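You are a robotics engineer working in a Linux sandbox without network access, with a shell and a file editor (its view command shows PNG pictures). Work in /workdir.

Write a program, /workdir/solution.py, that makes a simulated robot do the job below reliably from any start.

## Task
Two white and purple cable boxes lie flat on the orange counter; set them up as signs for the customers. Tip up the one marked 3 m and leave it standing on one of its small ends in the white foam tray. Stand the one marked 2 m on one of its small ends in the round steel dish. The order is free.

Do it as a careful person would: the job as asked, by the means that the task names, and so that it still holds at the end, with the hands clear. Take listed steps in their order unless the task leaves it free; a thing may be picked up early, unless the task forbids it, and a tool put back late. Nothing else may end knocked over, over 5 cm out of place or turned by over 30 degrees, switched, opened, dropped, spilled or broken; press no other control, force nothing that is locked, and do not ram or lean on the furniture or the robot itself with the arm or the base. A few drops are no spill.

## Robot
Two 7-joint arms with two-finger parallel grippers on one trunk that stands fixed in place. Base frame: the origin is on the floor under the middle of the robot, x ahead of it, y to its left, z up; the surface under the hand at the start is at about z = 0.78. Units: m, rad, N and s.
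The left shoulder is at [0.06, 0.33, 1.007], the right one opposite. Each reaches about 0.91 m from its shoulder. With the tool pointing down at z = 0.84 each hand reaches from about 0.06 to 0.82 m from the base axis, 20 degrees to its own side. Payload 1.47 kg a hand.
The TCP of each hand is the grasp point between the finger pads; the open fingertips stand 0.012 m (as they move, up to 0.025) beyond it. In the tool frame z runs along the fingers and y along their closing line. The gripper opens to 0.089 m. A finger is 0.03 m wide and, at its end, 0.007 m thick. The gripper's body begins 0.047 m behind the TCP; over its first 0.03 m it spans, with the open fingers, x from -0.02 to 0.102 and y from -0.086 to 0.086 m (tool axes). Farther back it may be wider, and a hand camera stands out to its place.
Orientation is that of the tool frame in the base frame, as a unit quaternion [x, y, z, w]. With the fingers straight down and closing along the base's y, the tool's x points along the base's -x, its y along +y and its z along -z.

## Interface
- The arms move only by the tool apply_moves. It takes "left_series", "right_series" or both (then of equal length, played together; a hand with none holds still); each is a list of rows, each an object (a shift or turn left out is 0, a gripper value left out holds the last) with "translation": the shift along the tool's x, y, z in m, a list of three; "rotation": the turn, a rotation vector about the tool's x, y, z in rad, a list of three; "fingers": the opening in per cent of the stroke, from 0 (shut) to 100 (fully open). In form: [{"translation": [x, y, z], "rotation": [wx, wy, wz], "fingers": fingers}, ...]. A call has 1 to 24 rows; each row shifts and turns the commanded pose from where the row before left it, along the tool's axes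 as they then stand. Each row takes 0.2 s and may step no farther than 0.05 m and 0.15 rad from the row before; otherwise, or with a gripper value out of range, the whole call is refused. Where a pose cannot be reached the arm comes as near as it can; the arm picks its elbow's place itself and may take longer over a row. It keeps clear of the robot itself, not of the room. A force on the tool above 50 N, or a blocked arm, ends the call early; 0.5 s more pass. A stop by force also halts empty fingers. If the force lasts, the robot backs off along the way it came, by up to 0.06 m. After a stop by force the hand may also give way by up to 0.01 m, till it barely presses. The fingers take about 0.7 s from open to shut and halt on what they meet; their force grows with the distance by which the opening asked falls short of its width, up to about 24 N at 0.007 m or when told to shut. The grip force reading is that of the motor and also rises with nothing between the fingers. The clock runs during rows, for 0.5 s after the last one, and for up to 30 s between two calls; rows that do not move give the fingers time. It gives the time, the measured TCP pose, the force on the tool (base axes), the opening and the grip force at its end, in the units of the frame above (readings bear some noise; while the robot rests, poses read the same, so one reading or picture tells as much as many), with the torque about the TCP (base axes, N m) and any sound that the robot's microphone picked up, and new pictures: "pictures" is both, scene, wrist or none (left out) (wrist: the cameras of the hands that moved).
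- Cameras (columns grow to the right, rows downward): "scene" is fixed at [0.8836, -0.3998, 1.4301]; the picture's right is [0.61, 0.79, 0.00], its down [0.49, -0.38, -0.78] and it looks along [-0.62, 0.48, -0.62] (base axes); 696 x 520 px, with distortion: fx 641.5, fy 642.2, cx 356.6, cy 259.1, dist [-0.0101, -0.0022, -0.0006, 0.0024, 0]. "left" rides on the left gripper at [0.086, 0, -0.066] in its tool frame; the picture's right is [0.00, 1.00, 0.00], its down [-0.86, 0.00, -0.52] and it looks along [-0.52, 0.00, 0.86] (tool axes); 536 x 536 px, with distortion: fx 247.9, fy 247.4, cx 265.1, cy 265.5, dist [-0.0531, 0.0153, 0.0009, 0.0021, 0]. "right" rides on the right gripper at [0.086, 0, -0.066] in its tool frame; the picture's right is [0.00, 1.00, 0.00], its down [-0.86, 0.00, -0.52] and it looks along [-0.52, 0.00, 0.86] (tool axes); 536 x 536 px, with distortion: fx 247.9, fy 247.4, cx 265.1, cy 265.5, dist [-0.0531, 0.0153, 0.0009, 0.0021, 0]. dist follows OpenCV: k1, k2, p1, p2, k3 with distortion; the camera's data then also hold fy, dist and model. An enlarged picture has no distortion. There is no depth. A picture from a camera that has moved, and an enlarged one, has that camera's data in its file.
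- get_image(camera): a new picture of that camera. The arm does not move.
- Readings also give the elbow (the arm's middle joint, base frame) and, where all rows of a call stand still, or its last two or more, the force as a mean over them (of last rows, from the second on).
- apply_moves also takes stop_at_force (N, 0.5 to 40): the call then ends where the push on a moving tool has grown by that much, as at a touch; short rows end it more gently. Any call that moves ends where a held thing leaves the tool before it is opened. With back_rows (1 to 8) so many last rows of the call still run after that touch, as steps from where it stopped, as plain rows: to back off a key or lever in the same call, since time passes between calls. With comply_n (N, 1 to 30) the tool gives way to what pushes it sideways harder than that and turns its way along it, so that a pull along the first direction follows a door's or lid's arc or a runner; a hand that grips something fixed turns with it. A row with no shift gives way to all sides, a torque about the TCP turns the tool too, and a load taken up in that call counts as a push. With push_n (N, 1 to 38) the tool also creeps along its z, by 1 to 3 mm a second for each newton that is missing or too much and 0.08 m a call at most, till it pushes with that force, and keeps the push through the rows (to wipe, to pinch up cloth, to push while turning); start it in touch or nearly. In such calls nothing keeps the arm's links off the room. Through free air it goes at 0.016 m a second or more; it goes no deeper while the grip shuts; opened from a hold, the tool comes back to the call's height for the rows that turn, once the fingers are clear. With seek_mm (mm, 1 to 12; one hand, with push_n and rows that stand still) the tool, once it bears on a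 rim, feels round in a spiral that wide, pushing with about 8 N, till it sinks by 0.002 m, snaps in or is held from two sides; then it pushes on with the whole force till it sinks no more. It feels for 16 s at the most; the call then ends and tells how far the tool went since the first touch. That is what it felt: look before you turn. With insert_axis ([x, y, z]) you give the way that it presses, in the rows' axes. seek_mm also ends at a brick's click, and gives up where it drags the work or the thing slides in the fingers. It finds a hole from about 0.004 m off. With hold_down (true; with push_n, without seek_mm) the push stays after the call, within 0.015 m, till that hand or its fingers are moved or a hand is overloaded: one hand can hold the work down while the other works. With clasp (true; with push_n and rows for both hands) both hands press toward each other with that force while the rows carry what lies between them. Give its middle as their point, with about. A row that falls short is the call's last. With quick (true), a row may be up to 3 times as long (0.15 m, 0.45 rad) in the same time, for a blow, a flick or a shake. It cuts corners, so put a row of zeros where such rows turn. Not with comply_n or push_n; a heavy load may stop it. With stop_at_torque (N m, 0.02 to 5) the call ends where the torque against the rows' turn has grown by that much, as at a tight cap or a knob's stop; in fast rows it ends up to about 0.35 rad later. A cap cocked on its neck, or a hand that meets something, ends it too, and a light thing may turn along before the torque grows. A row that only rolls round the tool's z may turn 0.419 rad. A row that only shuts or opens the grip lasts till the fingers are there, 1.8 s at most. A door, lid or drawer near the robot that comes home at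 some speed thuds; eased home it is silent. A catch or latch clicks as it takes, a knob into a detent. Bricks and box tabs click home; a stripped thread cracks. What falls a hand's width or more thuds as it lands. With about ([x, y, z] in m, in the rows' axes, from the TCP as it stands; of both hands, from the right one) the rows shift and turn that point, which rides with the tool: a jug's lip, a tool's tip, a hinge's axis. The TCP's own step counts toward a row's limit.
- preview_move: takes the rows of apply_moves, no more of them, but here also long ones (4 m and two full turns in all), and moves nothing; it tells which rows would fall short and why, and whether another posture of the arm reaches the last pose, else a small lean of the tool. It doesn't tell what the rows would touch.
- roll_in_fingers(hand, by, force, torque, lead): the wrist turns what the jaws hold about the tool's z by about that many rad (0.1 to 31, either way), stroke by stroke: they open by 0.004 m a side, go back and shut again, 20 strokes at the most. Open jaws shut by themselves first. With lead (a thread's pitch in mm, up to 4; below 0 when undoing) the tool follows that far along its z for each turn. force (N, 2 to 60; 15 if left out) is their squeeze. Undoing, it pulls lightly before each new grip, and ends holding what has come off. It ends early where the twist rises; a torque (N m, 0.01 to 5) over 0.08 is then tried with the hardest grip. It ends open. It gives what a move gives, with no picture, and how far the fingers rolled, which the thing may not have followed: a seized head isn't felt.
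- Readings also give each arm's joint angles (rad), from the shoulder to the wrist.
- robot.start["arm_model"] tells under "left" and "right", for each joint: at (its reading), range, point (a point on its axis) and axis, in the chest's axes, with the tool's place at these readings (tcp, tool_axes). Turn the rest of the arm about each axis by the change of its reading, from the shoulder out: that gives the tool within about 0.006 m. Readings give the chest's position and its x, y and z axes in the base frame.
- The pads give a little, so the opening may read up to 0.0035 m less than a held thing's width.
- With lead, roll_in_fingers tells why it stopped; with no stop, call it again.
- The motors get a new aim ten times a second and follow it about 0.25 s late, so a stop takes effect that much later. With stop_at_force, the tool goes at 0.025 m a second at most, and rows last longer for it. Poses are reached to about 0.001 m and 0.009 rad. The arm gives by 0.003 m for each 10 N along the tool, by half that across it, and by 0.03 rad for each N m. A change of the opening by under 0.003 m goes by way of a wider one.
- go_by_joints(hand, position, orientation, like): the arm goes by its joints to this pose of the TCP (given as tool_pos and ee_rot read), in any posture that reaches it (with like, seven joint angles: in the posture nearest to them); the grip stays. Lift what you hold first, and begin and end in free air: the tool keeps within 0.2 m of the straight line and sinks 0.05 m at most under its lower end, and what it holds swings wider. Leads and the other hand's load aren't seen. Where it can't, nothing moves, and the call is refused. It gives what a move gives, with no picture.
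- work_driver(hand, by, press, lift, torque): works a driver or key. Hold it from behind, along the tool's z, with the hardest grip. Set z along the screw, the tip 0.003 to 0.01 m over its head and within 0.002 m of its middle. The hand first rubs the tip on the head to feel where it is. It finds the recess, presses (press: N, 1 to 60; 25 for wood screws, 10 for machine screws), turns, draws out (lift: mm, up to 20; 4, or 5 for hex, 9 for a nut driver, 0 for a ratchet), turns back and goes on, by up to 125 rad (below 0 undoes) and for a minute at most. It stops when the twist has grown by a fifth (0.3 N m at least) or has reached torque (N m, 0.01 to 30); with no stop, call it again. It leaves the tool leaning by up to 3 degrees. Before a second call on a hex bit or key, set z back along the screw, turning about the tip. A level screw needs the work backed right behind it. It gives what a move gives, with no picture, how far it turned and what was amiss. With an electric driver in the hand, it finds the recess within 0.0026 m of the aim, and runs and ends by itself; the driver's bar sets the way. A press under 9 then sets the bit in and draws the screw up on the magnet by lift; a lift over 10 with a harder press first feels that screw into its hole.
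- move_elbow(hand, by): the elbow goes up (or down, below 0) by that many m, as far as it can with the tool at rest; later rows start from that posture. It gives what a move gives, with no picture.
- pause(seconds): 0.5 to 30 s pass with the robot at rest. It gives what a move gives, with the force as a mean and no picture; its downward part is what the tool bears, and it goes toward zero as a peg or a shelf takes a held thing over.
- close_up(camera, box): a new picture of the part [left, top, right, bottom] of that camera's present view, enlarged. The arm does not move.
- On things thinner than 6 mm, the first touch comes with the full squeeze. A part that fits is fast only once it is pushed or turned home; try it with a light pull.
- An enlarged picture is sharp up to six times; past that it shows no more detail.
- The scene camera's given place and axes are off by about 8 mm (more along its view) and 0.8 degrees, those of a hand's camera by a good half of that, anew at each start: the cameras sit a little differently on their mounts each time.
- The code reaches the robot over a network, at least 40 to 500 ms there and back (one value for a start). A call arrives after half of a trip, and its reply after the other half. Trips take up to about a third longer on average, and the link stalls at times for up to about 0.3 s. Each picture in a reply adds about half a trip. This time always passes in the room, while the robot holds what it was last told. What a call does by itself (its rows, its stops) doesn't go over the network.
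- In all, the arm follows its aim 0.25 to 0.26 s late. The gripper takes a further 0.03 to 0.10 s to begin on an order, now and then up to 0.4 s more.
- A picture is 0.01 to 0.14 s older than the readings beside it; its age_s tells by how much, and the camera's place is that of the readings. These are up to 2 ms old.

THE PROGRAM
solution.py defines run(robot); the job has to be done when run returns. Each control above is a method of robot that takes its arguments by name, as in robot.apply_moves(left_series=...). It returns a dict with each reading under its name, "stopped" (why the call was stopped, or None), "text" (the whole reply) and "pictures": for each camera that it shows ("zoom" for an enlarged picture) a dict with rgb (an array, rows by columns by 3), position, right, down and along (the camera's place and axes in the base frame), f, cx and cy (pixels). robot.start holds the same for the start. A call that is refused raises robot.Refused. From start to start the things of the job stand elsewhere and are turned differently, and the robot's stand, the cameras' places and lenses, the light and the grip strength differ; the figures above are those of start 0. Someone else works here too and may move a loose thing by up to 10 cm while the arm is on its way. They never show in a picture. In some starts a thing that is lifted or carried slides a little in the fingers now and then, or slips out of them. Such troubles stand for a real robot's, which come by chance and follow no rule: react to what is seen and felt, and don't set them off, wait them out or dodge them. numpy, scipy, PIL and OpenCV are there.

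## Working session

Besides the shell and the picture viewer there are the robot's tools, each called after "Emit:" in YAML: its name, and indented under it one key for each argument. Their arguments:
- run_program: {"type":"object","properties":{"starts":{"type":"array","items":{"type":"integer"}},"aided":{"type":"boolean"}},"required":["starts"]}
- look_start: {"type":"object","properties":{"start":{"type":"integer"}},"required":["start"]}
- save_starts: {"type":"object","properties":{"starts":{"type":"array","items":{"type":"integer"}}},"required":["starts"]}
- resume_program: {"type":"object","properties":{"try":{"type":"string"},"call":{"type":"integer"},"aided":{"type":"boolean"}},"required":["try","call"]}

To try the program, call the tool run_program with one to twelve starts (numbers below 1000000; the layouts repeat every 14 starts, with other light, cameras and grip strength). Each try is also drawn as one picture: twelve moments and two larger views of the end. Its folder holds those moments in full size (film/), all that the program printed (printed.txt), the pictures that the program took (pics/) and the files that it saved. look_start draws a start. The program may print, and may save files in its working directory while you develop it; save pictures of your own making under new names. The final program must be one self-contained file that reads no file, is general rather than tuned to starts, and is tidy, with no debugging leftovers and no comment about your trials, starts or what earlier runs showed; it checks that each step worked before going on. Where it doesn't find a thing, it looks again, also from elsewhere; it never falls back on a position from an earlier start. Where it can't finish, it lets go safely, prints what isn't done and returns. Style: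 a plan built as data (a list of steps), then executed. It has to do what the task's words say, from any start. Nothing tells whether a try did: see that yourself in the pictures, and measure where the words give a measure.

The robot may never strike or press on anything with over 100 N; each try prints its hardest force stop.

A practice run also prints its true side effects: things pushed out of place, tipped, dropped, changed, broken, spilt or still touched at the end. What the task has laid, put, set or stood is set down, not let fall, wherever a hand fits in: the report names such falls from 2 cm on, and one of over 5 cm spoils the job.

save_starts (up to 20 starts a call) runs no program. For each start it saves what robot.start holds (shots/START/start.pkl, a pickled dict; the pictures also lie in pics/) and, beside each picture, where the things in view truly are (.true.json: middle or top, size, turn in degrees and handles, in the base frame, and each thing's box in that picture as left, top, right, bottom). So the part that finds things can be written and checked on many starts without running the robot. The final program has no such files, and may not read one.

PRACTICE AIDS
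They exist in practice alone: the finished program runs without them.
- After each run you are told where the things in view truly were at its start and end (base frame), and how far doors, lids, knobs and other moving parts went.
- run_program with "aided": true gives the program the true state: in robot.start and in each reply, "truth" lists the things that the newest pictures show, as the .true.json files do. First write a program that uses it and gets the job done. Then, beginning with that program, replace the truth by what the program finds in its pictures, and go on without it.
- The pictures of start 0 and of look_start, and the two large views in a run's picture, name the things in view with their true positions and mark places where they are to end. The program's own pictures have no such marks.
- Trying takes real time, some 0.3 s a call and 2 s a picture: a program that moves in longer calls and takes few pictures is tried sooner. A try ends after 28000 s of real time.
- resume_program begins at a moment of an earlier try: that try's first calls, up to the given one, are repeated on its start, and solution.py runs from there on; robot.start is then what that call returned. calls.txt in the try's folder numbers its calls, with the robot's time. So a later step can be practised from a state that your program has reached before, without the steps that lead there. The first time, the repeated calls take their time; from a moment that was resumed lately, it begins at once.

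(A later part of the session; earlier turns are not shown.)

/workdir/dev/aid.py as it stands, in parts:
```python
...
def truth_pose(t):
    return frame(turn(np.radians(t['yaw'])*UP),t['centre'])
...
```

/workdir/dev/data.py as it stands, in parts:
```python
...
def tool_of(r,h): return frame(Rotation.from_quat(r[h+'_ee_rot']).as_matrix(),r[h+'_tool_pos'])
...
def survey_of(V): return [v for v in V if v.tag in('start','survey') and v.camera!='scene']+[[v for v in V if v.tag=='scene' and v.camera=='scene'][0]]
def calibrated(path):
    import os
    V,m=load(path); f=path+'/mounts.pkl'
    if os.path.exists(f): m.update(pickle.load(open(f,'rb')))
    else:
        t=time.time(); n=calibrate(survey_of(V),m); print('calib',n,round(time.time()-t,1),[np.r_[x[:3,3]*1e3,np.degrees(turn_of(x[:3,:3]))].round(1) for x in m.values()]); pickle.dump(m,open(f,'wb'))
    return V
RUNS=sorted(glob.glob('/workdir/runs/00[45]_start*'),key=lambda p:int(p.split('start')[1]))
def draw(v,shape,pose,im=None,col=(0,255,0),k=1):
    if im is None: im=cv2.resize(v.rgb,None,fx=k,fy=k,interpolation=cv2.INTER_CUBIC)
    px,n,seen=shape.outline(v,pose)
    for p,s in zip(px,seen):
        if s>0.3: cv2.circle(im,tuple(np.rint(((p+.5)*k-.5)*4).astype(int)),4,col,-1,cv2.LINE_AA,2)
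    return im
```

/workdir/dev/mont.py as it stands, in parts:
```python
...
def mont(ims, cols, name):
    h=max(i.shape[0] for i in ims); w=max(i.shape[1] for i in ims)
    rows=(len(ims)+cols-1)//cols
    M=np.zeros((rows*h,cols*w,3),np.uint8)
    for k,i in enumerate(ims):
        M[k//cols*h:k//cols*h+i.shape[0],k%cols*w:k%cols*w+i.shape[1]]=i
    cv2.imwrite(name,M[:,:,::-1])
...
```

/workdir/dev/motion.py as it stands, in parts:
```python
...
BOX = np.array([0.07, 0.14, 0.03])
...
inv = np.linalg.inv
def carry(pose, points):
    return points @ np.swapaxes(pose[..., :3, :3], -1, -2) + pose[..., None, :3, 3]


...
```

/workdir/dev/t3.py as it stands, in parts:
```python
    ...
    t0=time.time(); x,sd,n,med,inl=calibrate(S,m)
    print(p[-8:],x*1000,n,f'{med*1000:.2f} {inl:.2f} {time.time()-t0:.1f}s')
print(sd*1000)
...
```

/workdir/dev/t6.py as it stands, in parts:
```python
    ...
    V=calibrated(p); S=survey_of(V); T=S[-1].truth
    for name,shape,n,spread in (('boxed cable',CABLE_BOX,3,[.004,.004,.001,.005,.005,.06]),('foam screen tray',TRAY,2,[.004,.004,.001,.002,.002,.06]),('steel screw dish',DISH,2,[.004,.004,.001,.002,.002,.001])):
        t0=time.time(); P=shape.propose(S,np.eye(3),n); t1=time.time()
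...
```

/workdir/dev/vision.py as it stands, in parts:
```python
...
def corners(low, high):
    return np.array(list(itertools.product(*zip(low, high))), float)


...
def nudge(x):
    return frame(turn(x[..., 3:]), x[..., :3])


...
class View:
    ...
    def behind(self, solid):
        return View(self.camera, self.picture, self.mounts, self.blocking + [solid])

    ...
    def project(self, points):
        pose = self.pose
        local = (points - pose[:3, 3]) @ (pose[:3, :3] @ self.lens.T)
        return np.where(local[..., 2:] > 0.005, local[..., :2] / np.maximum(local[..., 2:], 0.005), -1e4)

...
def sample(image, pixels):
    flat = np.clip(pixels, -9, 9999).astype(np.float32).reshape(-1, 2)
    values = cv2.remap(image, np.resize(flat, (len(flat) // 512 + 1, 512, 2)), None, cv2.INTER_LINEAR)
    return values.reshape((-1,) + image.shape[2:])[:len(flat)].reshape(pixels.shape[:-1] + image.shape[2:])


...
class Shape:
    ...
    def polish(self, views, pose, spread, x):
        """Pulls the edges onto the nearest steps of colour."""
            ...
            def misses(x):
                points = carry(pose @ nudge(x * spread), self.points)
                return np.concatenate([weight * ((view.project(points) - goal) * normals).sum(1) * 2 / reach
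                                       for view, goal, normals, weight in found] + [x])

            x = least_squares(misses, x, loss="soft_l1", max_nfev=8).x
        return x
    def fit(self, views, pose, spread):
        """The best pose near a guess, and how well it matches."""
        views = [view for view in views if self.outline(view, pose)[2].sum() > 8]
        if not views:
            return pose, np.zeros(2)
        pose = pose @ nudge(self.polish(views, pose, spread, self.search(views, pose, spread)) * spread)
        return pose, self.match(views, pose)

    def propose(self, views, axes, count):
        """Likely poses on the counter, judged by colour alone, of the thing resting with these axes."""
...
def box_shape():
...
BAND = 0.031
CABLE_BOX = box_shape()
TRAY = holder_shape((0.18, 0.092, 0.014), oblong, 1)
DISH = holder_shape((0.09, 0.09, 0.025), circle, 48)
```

```bash
cd /workdir/dev; python - <<'E'
s=open('vision.py').read()
s=s.replace('''                return np.concatenate([weight * ((view.project(points) - goal) * normals).sum(1) * 2 / reach
                                       for view, goal, normals, weight in found] + [x])

            x = least_squares(misses, x, loss="soft_l1", max_nfev=8).x''','''                off = np.concatenate([weight * ((view.project(points) - goal) * normals).sum(1) / reach
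                                      for view, goal, normals, weight in found])
                return np.r_[off / (1 + 4 * off ** 2) ** 0.35, x]

            x = least_squares(misses, x, max_nfev=10).x''')
open('vision.py','w').write(s)
E
cat > t7.py <<'E'
from data import *; from aid import *; from mont import mont
np.set_printoptions(precision=1,suppress=True,linewidth=170)
FLAT=np.array([.006,.006,.001,.005,.005,.06]); HELD=np.array([.001,.012,.008,.12,.01,.01]); HOLD=np.array([.006,.006,.0005,.002,.002,.03])
def near(v,name,p): 
    L=[t for t in v.truth if t['name']==name]
    return min(L,key=lambda t:np.linalg.norm(p-t['centre'])) if L else None
def rep(v,name,f,m):
    t=near(v,name,f[:3,3])
    if t is None: return f"{m.round(2).tolist()} no truth"
    s=f"{m.round(2).tolist()} {(f[:3,3]-t['centre'])*1e3}"
    if name=='boxed cable': s+=f" tilt {np.degrees(np.arccos(abs(f[2,2]))):.1f}/{t['tilt']}"
    return s
ims=[]
for p in RUNS+['/workdir/runs/006_start4']:
    V=calibrated(p); S=survey_of(V)
    boxes=[CABLE_BOX.fit(S,q,FLAT)[0] for q,_ in CABLE_BOX.propose(S,np.eye(3),2)]
    tg={'foam screen tray':(TRAY,TRAY.fit(S,TRAY.propose(S,np.eye(3),1)[0][0],HOLD)[0]),'steel screw dish':(DISH,DISH.fit(S,DISH.propose(S,np.eye(3),1)[0][0],HOLD)[0])}
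    for v in V:
        if v.camera=='scene': continue
        tool=tool_of(v.r,v.camera); t0=time.time()
        if v.tag=='pre':
            i=np.argmin([np.linalg.norm(b[:3,3]-tool[:3,3]) for b in boxes]); box,m=CABLE_BOX.fit([v],boxes[i],FLAT)
            print(p[-7:],'pre',rep(v,'boxed cable',box,m),f'shift {np.linalg.norm(box[:3,3]-boxes[i][:3,3])*1e3:.0f}')
            if m[0]<0.6:
                t=near(v,'boxed cable',tool[:3,3]); boxes[i]=truth_pose(t)
        if v.tag in('shut','hover','near','touch'):
            guess=box if v.tag=='shut' else tool@held
            f,m=CABLE_BOX.fit([v],guess,HELD); held=inv(tool)@f
            s=f"   {v.tag} {rep(v,'boxed cable',f,m)} mv {np.linalg.norm(f[:3,3]-guess[:3,3])*1e3:.0f}"
            im=draw(v,CABLE_BOX,f)
            if v.tag!='shut':
                name=min(tg,key=lambda n:np.linalg.norm(tg[n][1][:2,3]-f[:2,3])); sh,q=tg[name]
                w=v.behind(carry(f,corners(-BOX/2,BOX/2))); g,m=sh.fit([w],q,HOLD); s+=f" | {name[:4]} {rep(v,name,g,m)}"; draw(w,sh,g,im,(255,255,0))
            if v.tag!='touch' or 1: print(s,f"{time.time()-t0:.1f}s")
            if v.tag in('hover','touch'): ims.append(im)
            last=f
        if v.tag=='leave':
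            f,m=CABLE_BOX.fit([v],last,np.array([.004,.004,.004,.06,.03,.03])); print('   leave',rep(v,'boxed cable',f,m))
mont(ims[:12],4,'g.png')
E
python t7.py
```

```text
_start0 pre [0.73, 0.81] [ 0.7 -1.7  1.8] tilt 0.1/0 shift 2
   shut [0.73, 0.89] [ 2.  -2.3  0. ] tilt 1.4/0 mv 3 0.1s
   hover [0.59, 0.78] [ 2.1  1.9 -2.5] tilt 88.0/91 mv 2 | foam [0.66, 0.92] [-5.6  2.8 -1.6] 0.2s
   near [0.56, 0.78] [ 1.5  1.9 -2.8] tilt 89.0/90 mv 1 | foam [0.65, 0.89] [-7.1  3.  -1.8] 0.2s
   touch [0.64, 0.8] [ 0.8  3.1 -3.1] tilt 89.7/90 mv 1 | foam [0.64, 0.88] [-7.1  3.4 -1.6] 0.2s
   leave [0.58, 0.88] [ 0.8  2.3 -0.9] tilt 89.9/90
_start0 pre [0.75, 0.88] [ 2.  -0.5  0.9] tilt 0.2/0 shift 2
   shut [0.69, 0.88] [ 3.6  0.3 -1.4] tilt 1.3/0 mv 2 0.2s
   hover [0.6, 0.8] [-0.4 -0.3 -3.2] tilt 88.7/90 mv 1 | stee [0.69, 0.84] [3.5 2.9 0.5] 0.2s
   near [0.59, 0.76] [-0.7 -0.2 -2.3] tilt 88.0/90 mv 1 | stee [0.75, 0.62] [3.8 2.5 0.1] 0.2s
   touch [0.6, 0.73] [ 2.1  0.1 -3.2] tilt 89.5/90 mv 3 | stee [0.71, 0.34] [4.2 2.8 0. ] 0.2s
   leave [0.59, 0.84] [ 1.  -0.5 -1.7] tilt 86.0/91
_start1 pre [0.22, 0.01] [-18.6 -53.7   1.7] tilt 0.2/0 shift 13
_start1 pre [0.74, 0.81] [-0.4  1.6  1.6] tilt 0.0/0 shift 10
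   shut [0.74, 0.83] [-1.2  0.1  0.9] tilt 1.7/0 mv 3 0.1s
   hover [0.63, 0.73] [ 1.   1.4 -1. ] tilt 87.8/90 mv 2 | foam [0.73, 0.92] [-0.9  1.6 -0.1] 0.2s
   near [0.58, 0.72] [ 0.   1.7 -1.3] tilt 87.9/90 mv 0 | foam [0.68, 0.86] [-8.4  2.4  0.1] 0.2s
   touch [0.66, 0.75] [-0.3  2.  -1.2] tilt 88.5/90 mv 1 | foam [0.67, 0.84] [-9.4  2.4  0.1] 0.2s
   leave [0.58, 0.88] [0.4 1.7 0.3] tilt 89.8/90
_start1 pre [0.73, 0.86] [ 2.4 -0.4  1.7] tilt 0.2/0 shift 2
   shut [0.74, 0.85] [ 2.5 -0.3  2.4] tilt 3.8/0 mv 1 0.1s
   hover [0.6, 0.72] [ 0.6 -0.3 -1.8] tilt 86.4/90 mv 2 | stee [0.68, 0.85] [ 1.1 -2.5  1. ] 0.2s
   near [0.61, 0.67] [ 0.3  0.  -1.7] tilt 86.2/90 mv 0 | stee [0.76, 0.64] [ 1.2 -2.6  1.1] 0.2s
   touch [0.61, 0.7] [ 0.3 -0.1 -1.7] tilt 86.2/90 mv 0 | stee [0.76, 0.59] [ 1.2 -2.7  1.2] 0.2s
   leave [0.58, 0.85] [ 0.6 -0.1 -3. ] tilt 89.2/90
_start2 pre [0.74, 0.89] [-1.   1.2  0.1] tilt 0.2/0 shift 2
   shut [0.7, 0.87] [ 1.1  1.9 -0.1] tilt 3.8/0 mv 3 0.1s
   hover [0.11, 0.29] [ 0.1 34.2  8.6] tilt 20.7/0 mv 23 | foam [0.0, 0.0] [-0.9  1.9 -1.8] 0.1s
_start2 pre [0.71, 0.89] [ 1.1  2.  -0.1] tilt 0.2/0 shift 18
   shut [0.7, 0.86] [ 1.8  1.7 -0.8] tilt 2.7/0 mv 2 0.1s
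   hover [0.42, 0.33] [-15.4 -12.   28.4] tilt 7.9/0 mv 21 | foam [0.0, 0.0] [-0.9  1.9 -1.8] 0.1s
_start2 pre [-0.0, 0.18] [-21.3 -28.5  -0.2] tilt 0.2/0 shift 18
   shut [0.04, 0.64] [  7.2 -17.9  -7. ] tilt 6.6/0 mv 32 0.1s
   hover [0.11, 0.59] [ 2.4 16.6 -8.3] tilt 76.7/95 mv 4 | foam [0.57, 0.92] [-0.6  0.  -1.5] 0.2s
   near [0.1, 0.61] [ 1.5 17.1 -7.6] tilt 75.8/96 mv 2 | foam [0.66, 0.9] [-6.2 -1.2 -2.9] 0.2s
   touch [0.07, 0.64] [-7.1 15.7 -7.9] tilt 80.0/96 mv 9 | foam [0.65, 0.88] [-6.7 -1.3 -2.5] 0.2s
   leave [0.09, 0.56] [-12.5  13.6   0.6] tilt 82.7/90
_start2 pre [0.72, 0.88] [ 0.3 -0.2 -0.3] tilt 0.1/0 shift 1
   shut [0.73, 0.84] [ 0.8  2.2 -1.6] tilt 2.1/0 mv 3 0.1s
   hover [0.6, 0.77] [-0.4 -0.1 -2.1] tilt 82.8/93 mv 7 | stee [0.75, 0.82] [-1.8 -1.   0.5] 0.2s
   near [0.58, 0.72] [-0.8 -0.1 -1.9] tilt 82.9/93 mv 0 | stee [0.76, 0.79] [-2.2 -0.9  0.6] 0.2s
   touch [0.57, 0.74] [-1.  -0.6 -2.1] tilt 82.5/93 mv 0 | stee [0.76, 0.82] [-2.1 -1.1  0.6] 0.2s
   leave [0.1, 0.04] [57.6 64.9 55.2] tilt 80.4/167
_start3 pre [0.73, 0.85] [ 1.1  0.9 -1.1] tilt 0.2/0 shift 1
   shut [0.75, 0.83] [ 2.   1.7 -0.2] tilt 3.4/0 mv 2 0.1s
   hover [0.53, 0.73] [-1.8 -0.  -2.8] tilt 80.7/95 mv 14 | foam [0.53, 0.92] [-0.1  0.9 -1.7] 0.2s
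   near [0.52, 0.78] [-2.  -0.  -2.4] tilt 85.5/89 mv 4 | foam [0.66, 0.9] [-5.   0.6 -2.2] 0.2s
   touch [0.53, 0.75] [-1.8 -0.  -2.2] tilt 86.2/89 mv 1 | foam [0.64, 0.89] [-6.   0.6 -1.9] 0.2s
   leave [0.55, 0.85] [ 1.3  0.2 -1.5] tilt 90.0/90
_start3 pre [0.52, 0.24] [-41.2   5.9  -0.1] tilt 0.1/0 shift 29
_start3 pre [0.38, 0.54] [-23.9   3.    0.6] tilt 0.0/0 shift 22
   shut [0.76, 0.84] [ 3.7 -0.   1.4] tilt 3.5/0 mv 28 0.1s
   hover [0.63, 0.77] [ 2.5  0.6 -2.6] tilt 85.4/91 mv 1 | stee [0.74, 0.8] [3.6 0.8 0.7] 0.2s
   near [0.62, 0.74] [ 2.4  0.6 -1.8] tilt 85.7/90 mv 1 | stee [0.75, 0.66] [4.  1.  0.8] 0.2s
   touch [0.6, 0.72] [ 1.6  0.9 -2. ] tilt 85.6/90 mv 0 | stee [0.75, 0.62] [3.8 0.1 0.7] 0.2s
   leave [0.52, 0.78] [ 1.6  0.7 -2.9] tilt 89.2/90
_start4 pre [0.74, 0.85] [0.8 0.  0.6] tilt 0.3/0 shift 1
   shut [0.8, 0.85] [0.1 0.7 1. ] tilt 3.1/0 mv 2 0.1s
   hover [0.64, 0.7] [-0.4  0.9 -1.7] tilt 86.8/90 mv 1 | foam [0.67, 0.92] [-6.4  0.5 -1. ] 0.3s
   near [0.54, 0.72] [-1.   0.4 -2.5] tilt 87.2/90 mv 1 | foam [0.68, 0.86] [-9.8  1.2 -1.1] 0.3s
   touch [0.63, 0.73] [-0.9  0.6 -1.9] tilt 86.8/90 mv 1 | foam [0.71, 0.84] [-10.7   0.7  -0.9] 0.2s
   leave [0.61, 0.85] [-0.3  0.3 -2. ] tilt 88.0/90
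_start4 pre [0.75, 0.89] [-0.4  1.2  1.2] tilt 0.1/0 shift 1
   shut [0.67, 0.77] [-2.4  1.9 -0.5] tilt 3.6/0 mv 3 0.2s
   hover [0.46, 0.74] [-2.5  0.6 -0.9] tilt 86.2/90 mv 3 | stee [0.62, 0.83] [ 0.8 -0.5  1.1] 0.2s
   near [0.46, 0.72] [-2.5  1.5 -0.3] tilt 86.3/90 mv 1 | stee [0.61, 0.48] [ 0.1 -0.1  0.7] 0.3s
   touch [0.47, 0.75] [-2.7  1.4 -0.4] tilt 86.3/90 mv 0 | stee [0.6, 0.34] [ 1.2 -1.   0.8] 0.2s
   leave [0.5, 0.83] [-2.1  2.   0.2] tilt 84.3/90
_start5 pre [0.73, 0.86] [ 0.2 -1.8 -3.9] tilt 0.2/0 shift 4
   shut [0.73, 0.88] [ 0.6 -2.4 -6.8] tilt 3.0/0 mv 3 0.1s
   hover [0.54, 0.82] [-0.7 -9.6  0.8] tilt 86.4/89 mv 3 | foam [0.64, 0.83] [-2.  -3.3 -1.7] 0.2s
   near [0.52, 0.78] [-0.8 -9.4  0.7] tilt 87.7/91 mv 0 | foam [0.65, 0.77] [-3.  -3.2 -1. ] 0.2s
   touch [0.56, 0.78] [-0.3 -9.5  1.5] tilt 87.6/91 mv 0 | foam [0.4, 0.75] [-0.3 -5.1 -1.6] 0.2s
   leave [0.57, 0.87] [-1.2 -7.2  1.2] tilt 89.5/90
_start5 pre [0.72, 0.83] [-0.6 -1.8 -3.4] tilt 0.1/0 shift 3
   shut [0.72, 0.86] [-0.6 -4.7 -3. ] tilt 3.5/0 mv 3 0.1s
   hover [0.55, 0.77] [-2.2 -1.8 -2.6] tilt 84.3/90 mv 2 | stee [0.66, 0.84] [-2.7 -2.7  0.1] 0.2s
   near [0.56, 0.75] [-2.7 -2.1 -2.2] tilt 84.6/90 mv 1 | stee [0.72, 0.59] [-2.  -2.   0.4] 0.2s
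   touch [0.56, 0.77] [-3.  -2.2 -2.5] tilt 85.1/90 mv 0 | stee [0.73, 0.64] [-1.8 -1.9  0.6] 0.2s
   leave [0.55, 0.84] [-3.3 -1.6 -1.5] tilt 86.8/90
_start6 pre [0.12, -0.35] [18.8 72.1  1.1] tilt 0.2/0 shift 16
_start6 pre [0.73, 0.87] [-0.2  0.5  1.8] tilt 0.0/0 shift 2
   shut [0.57, 0.87] [ 0.2  0.5 -1.5] tilt 3.6/0 mv 3 0.1s
   hover [0.5, 0.81] [-0.1  1.  -1.4] tilt 82.9/94 mv 16 | foam [0.82, 0.86] [-1.   1.1 -0.4] 0.2s
   near [0.52, 0.84] [-0.6  2.5 -1.3] tilt 87.0/90 mv 1 | foam [0.7, 0.87] [-13.7   2.4  -0.2] 0.2s
   touch [0.57, 0.85] [-1.2  1.9 -1.3] tilt 87.5/90 mv 1 | foam [0.66, 0.82] [-13.2   5.1  -1.3] 0.3s
   leave [0.56, 0.88] [-0.5  1.3  0.5] tilt 89.6/90
_start6 pre [0.76, 0.87] [-1.   0.3  1.9] tilt 0.2/0 shift 2
   shut [0.74, 0.87] [ 2.  -0.1  2.1] tilt 3.2/0 mv 3 0.1s
   hover [0.66, 0.84] [ 2.4  0.8 -0.4] tilt 82.1/94 mv 16 | stee [0.67, 0.86] [2.4 1.3 0.8] 0.2s
   near [0.62, 0.83] [ 2.4  1.2 -0.4] tilt 87.4/88 mv 5 | stee [0.65, 0.62] [ 2.6 -0.1  0.7] 0.2s
   touch [0.62, 0.83] [ 2.3  1.2 -0.5] tilt 87.4/88 mv 0 | stee [0.64, 0.61] [ 2.4 -0.1  0.7] 0.2s
   leave [0.62, 0.87] [ 1.8  1.2 -0. ] tilt 89.4/88
_start7 pre [0.74, 0.8] [ 0.2  1.1 -1.6] tilt 0.2/0 shift 1
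   shut [0.68, 0.86] [-1.2  1.6 -2.5] tilt 1.7/0 mv 2 0.2s
   hover [0.57, 0.79] [ 2.  -0.5 -2.4] tilt 88.0/90 mv 0 | foam [0.69, 0.91] [-4.3  1.1 -2. ] 0.3s
   near [0.46, 0.82] [ 2.5  0.2 -3.5] tilt 88.3/90 mv 0 | foam [0.66, 0.89] [-6.3  0.9 -2. ] 0.3s
   touch [0.52, 0.81] [ 2.8  0.4 -2.9] tilt 88.2/90 mv 0 | foam [0.72, 0.84] [-8.   1.2 -1.8] 0.3s
   leave [0.61, 0.88] [ 2.4 -0.3 -3.2] tilt 87.8/90
_start7 pre [0.73, 0.85] [-0.   1.2 -1.7] tilt 0.2/0 shift 1
   shut [0.71, 0.86] [ 0.2  2.6 -0.8] tilt 3.1/0 mv 3 0.2s
   hover [0.66, 0.77] [ 0.3 -0.3 -2.4] tilt 86.3/90 mv 1 | stee [0.76, 0.86] [-0.9 -1.3  0.7] 0.3s
   near [0.62, 0.68] [ 0.8  0.4 -3.1] tilt 85.6/91 mv 1 | stee [0.78, 0.75] [-1.2 -1.5  0.6] 0.3s
   touch [0.65, 0.68] [ 0.5  0.6 -3.2] tilt 85.6/91 mv 0 | stee [0.78, 0.7] [-0.8 -2.1  0.6] 0.3s
   leave [0.57, 0.8] [ 1.6  2.  -1.8] tilt 89.2/91
_start8 pre [0.72, 0.85] [-0.3  0.  -0.9] tilt 0.3/0 shift 2
   shut [0.74, 0.89] [-2.  -0.9  0.4] tilt 3.7/0 mv 3 0.2s
   hover [0.54, 0.78] [-2.1  0.2 -2.3] tilt 80.9/95 mv 17 | foam [0.77, 0.91] [ 0.1 -0.  -2.3] 0.3s
   near [0.53, 0.82] [-1.3  1.2 -2.3] tilt 85.3/90 mv 1 | foam [0.68, 0.9] [-7.   0.8 -2.1] 0.3s
   touch [0.56, 0.79] [-2.   1.3 -2.6] tilt 85.8/90 mv 1 | foam [0.63, 0.89] [-7.   0.6 -2. ] 0.3s
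   leave [0.58, 0.87] [ 1.4 -0.2 -1.2] tilt 89.8/90
_start8 pre [0.76, 0.84] [-0.6  1.  -2.2] tilt 0.1/0 shift 2
   shut [0.69, 0.88] [-2.   1.7 -5. ] tilt 0.6/0 mv 3 0.2s
   hover [0.54, 0.84] [-6.8 -1.   0.4] tilt 89.3/90 mv 3 | stee [0.49, 0.82] [-3.4 -0.5  0.5] 0.3s
   near [0.56, 0.82] [-6.8 -0.4  0.4] tilt 89.3/90 mv 1 | stee [0.6, 0.59] [-4.2 -1.1  0.6] 0.3s
   touch [0.56, 0.78] [-6.6 -1.  -0. ] tilt 89.2/90 mv 0 | stee [0.57, 0.48] [-3.4 -0.6  0.9] 0.3s
   leave [0.61, 0.84] [-5.   0.2  0.3] tilt 88.7/91
_start9 pre [0.74, 0.84] [-0.5  0.7 -1.5] tilt 0.1/0 shift 1
   shut [0.77, 0.83] [-1.4  2.1 -0.6] tilt 3.1/0 mv 2 0.2s
   hover [0.62, 0.78] [ 0.6  0.6 -2.9] tilt 86.9/90 mv 0 | foam [0.67, 0.91] [-4.8  0.6 -1.5] 0.4s
   near [0.57, 0.78] [ 0.3 -0.4 -2.8] tilt 87.2/90 mv 1 | foam [0.6, 0.85] [-8.6  2.2 -0.7] 0.4s
   touch [0.57, 0.77] [ 0.8 -0.6 -2.7] tilt 86.8/90 mv 1 | foam [0.65, 0.84] [-9.3  1.6 -1.2] 0.4s
   leave [0.64, 0.87] [ 0.6 -0.  -2.6] tilt 87.5/90
_start9 pre [0.06, -0.13] [-12.8 -57.7  -0.2] tilt 0.2/0 shift 10
_start9 pre [0.74, 0.85] [ 0.9  0.7 -0.3] tilt 0.1/0 shift 6
   shut [0.64, 0.85] [-0.7  2.5 -0.3] tilt 0.2/0 mv 2 0.2s
   hover [0.57, 0.79] [ 0.2  1.  -1.1] tilt 86.3/90 mv 5 | stee [0.7, 0.79] [1.  1.1 0.5] 0.3s
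   near [0.54, 0.68] [-0.3  1.  -1.2] tilt 85.8/90 mv 0 | stee [0.68, 0.65] [0.4 0.3 0.4] 0.3s
   touch [0.53, 0.65] [-0.5  0.6 -1.7] tilt 86.2/90 mv 1 | stee [0.67, 0.54] [0.2 0.1 0.5] 0.3s
   leave [0.55, 0.82] [-0.1  0.9 -3. ] tilt 89.2/90
calib 100 1.1 [array([-154.5,    7. ,   58.8,   -0. ,   -0. ,   -0. ]), array([187. ,  -5.8,  -2. ,   0. ,   0. ,   0. ]), array([   0.3, -285.7,  797.9,    0. ,    0. ,   -0. ])]
   leave [-0.07, 0.59] [-52.4  -3.6  -1.6] tilt 85.6/91
```

```bash
cd /workdir/dev; rm ../runs/006_start4/mounts.pkl; cat > t8.py <<'E'
from data import *; from aid import *; from mont import mont
FLAT=np.array([.006,.006,.001,.005,.005,.06]); HELD=np.array([.001,.012,.008,.12,.01,.01]); HOLD=np.array([.006,.006,.0005,.002,.002,.03])
V=calibrated(RUNS[4]); S=survey_of(V)
boxes=[CABLE_BOX.fit(S,q,FLAT)[0] for q,_ in CABLE_BOX.propose(S,np.eye(3),2)]
ims=[]
for v in V:
    if v.camera=='scene': continue
    tool=tool_of(v.r,v.camera)
    if v.tag=='pre':
        i=np.argmin([np.linalg.norm(b[:3,3]-tool[:3,3]) for b in boxes]); box,m=CABLE_BOX.fit([v],boxes[i],FLAT)
    if v.tag in('shut','hover'):
        guess=box if v.tag=='shut' else tool@held
        f,m=CABLE_BOX.fit([v],guess,HELD); held=inv(tool)@f
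        ims.append(draw(v,CABLE_BOX,f,k=3)[300:1450,480:1130])
mont(ims[:3],3,'g.png')
E
python t8.py
```

```text
(no output)
```

View /workdir/dev/g.png

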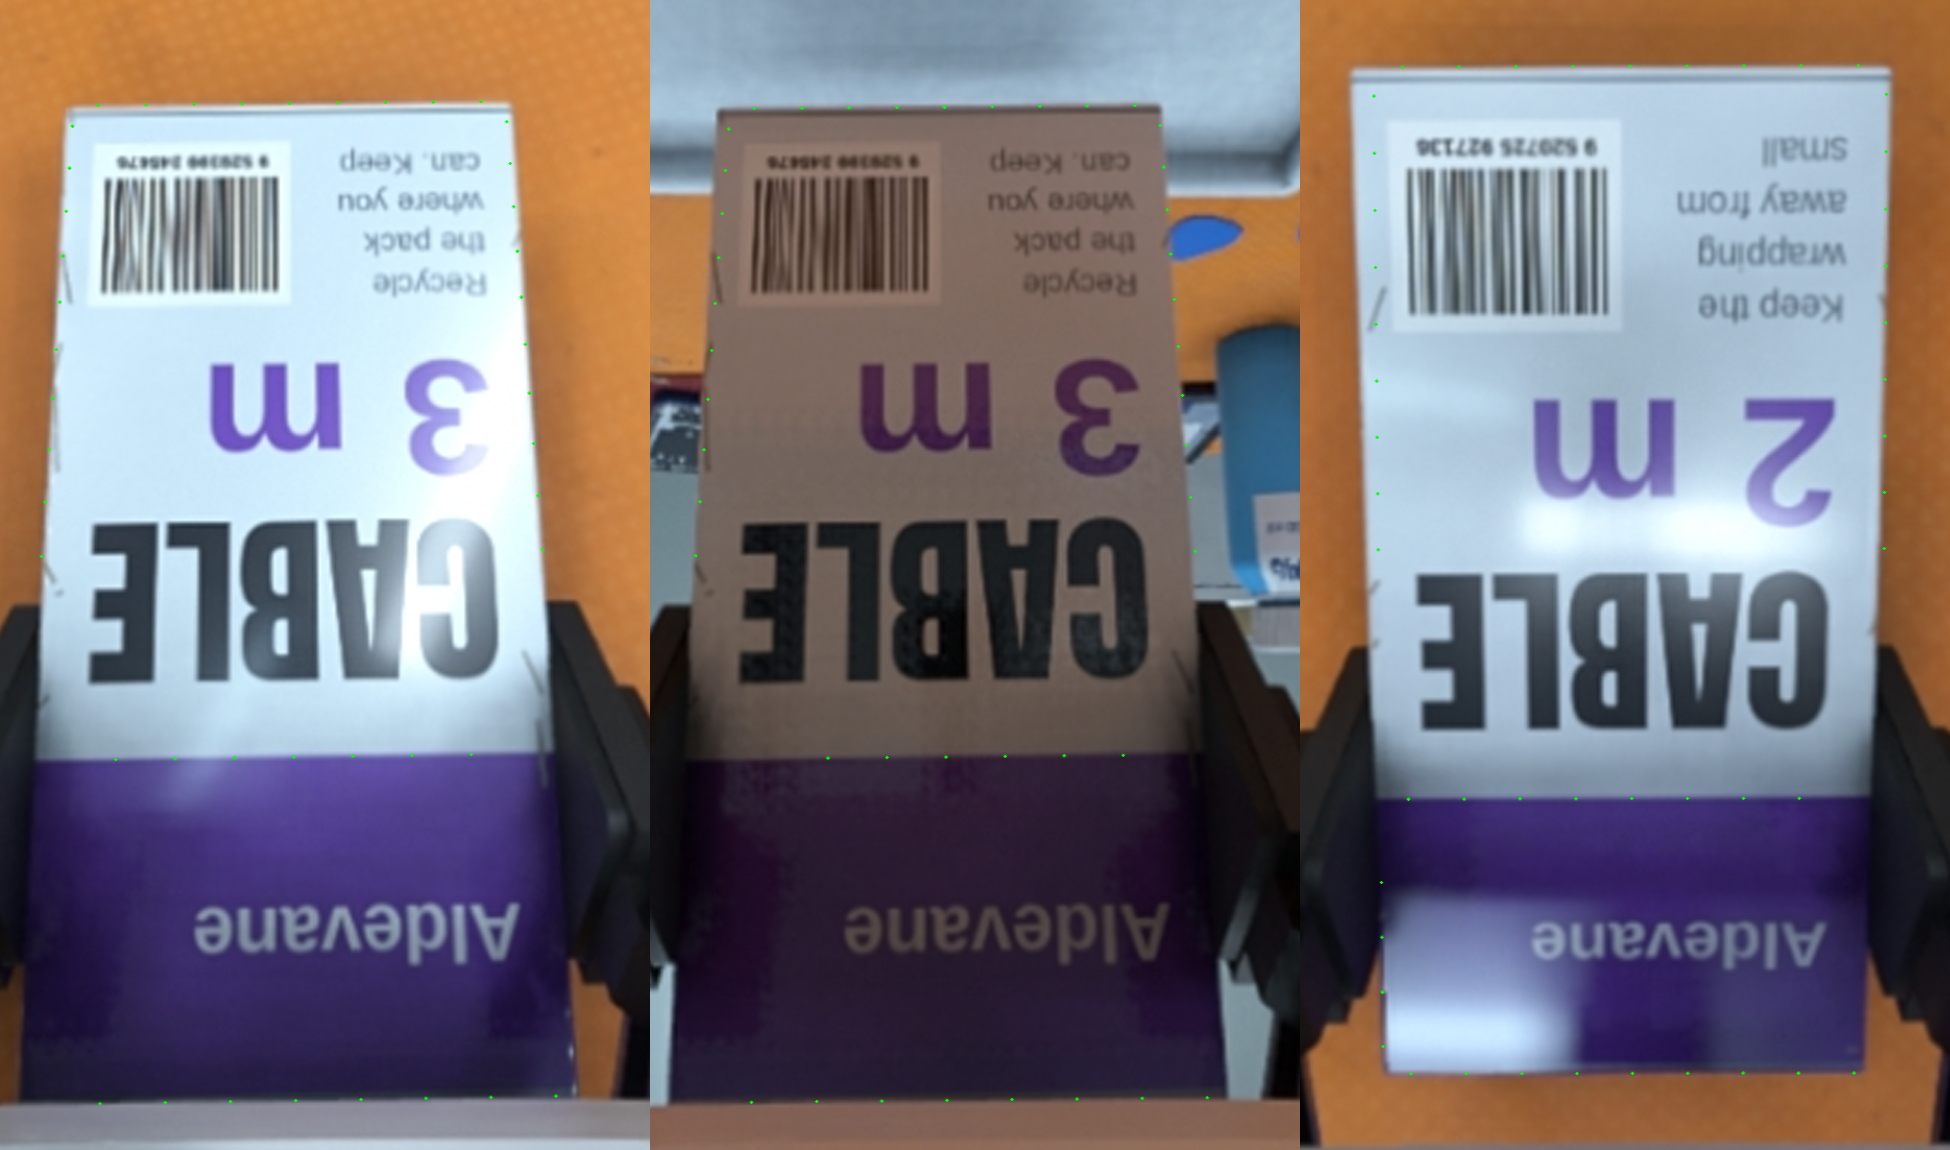

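```bash
cd /workdir/dev; cat > t9.py <<'E'
from data import *; from aid import *; from mont import mont
import vision
FLAT=np.array([.006,.006,.004,.03,.03,.06])
sh=vision.box_shape(); keep=~((np.abs(sh.points[:,1]-BAND)<1e-6)&(np.abs(sh.tangents[:,0])>.9))
sh.points,sh.tangents,sh.faces=sh.points[keep],sh.tangents[keep],[f[keep] for f in sh.faces]
ims=[]
for p in RUNS:
  V=calibrated(p); S=survey_of(V)
  boxes=[CABLE_BOX.fit(S,q,FLAT)[0] for q,_ in CABLE_BOX.propose(S,np.eye(3),2)]
  for v in V:
    if v.camera=='scene' or v.tag!='pre': continue
    tool=tool_of(v.r,v.camera)
    i=np.argmin([np.linalg.norm(b[:3,3]-tool[:3,3]) for b in boxes]); box,m=CABLE_BOX.fit([v],boxes[i],FLAT)
    if m[0]<0.65: continue
    b0=box; box=box@nudge(sh.polish([v],box,FLAT,np.zeros(6))*FLAT)
    x,y=np.meshgrid(np.arange(-.04,.0401,.00025),np.arange(.075,-.0751,-.00025))
    im=sample(v.smooth,v.project(carry(box,np.stack([x,y,0*x+.015],-1).reshape(-1,3)))).reshape(x.shape+(3,))
    def edge(prof,ax,c):
        d=np.linalg.norm(np.diff(np.sqrt(prof),axis=0),axis=1); mid=(ax[1:]+ax[:-1])/2; d=d*(np.abs(mid-c)<.003); w=np.maximum(d-0.5*d.max(),0); return (w*mid).sum()/w.sum()*1e3
    py=im[:,60:260].mean(1); px=im[200:560].mean(0)
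    print(p[-7:],'band %.1f ends %.1f %.1f sides %.1f %.1f'%(edge(py,y[:,0],.03),edge(py,y[:,0],.07),edge(py,y[:,0],-.07),edge(px,x[0],.035),edge(px,x[0],-.035)),'z %.1f pitch %.1f'%((box[2,3]-.795)*1e3,np.degrees(box[2,1])))
    ims.append(im.astype('u1'))
mont(ims[:6],6,'g.png')
E
python t9.py
```

```text
_start0 band 30.1 ends 71.9 -70.0 sides 35.2 -35.3 z 1.7 pitch 1.3
_start0 band 28.2 ends 69.9 -70.0 sides 35.0 -35.1 z 1.2 pitch 0.3
_start1 band 28.0 ends 70.0 -70.0 sides 35.0 -35.0 z 2.0 pitch -0.4
_start2 band 30.5 ends 71.8 -69.9 sides 35.7 -35.1 z -0.9 pitch 1.6
_start2 band 30.3 ends 71.7 -69.9 sides 35.7 -35.1 z -1.1 pitch 1.4
_start2 band 30.4 ends 72.1 -69.9 sides 35.5 -35.2 z -1.3 pitch 1.5
_start3 band 30.0 ends 71.8 -70.0 sides 35.4 -35.2 z -1.6 pitch 1.2
_start4 band 28.7 ends 70.5 -69.9 sides 35.0 -35.1 z 0.6 pitch 0.3
_start4 band 28.1 ends 70.0 -70.1 sides 35.0 -35.0 z 1.2 pitch -0.3
_start5 band 28.4 ends 69.9 -70.0 sides 35.1 -35.0 z -4.2 pitch 0.1
_start5 band 30.3 ends 71.8 -69.9 sides 35.2 -35.4 z -4.6 pitch 1.3
_start6 band 27.5 ends 69.5 -70.0 sides 35.0 -35.0 z 2.0 pitch -0.6
_start7 band 28.8 ends 70.7 -69.9 sides 35.2 -35.1 z -1.7 pitch 0.2
_start7 band 30.3 ends 72.0 -69.9 sides 35.4 -35.3 z -2.4 pitch 1.3
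_start8 band 30.1 ends 71.9 -69.9 sides 35.4 -35.1 z -1.4 pitch 1.3
_start8 band 30.3 ends 71.8 -69.9 sides 35.8 -35.1 z -3.8 pitch 1.0
_start9 band 28.7 ends 70.5 -69.9 sides 35.1 -35.1 z -1.6 pitch 0.2
```

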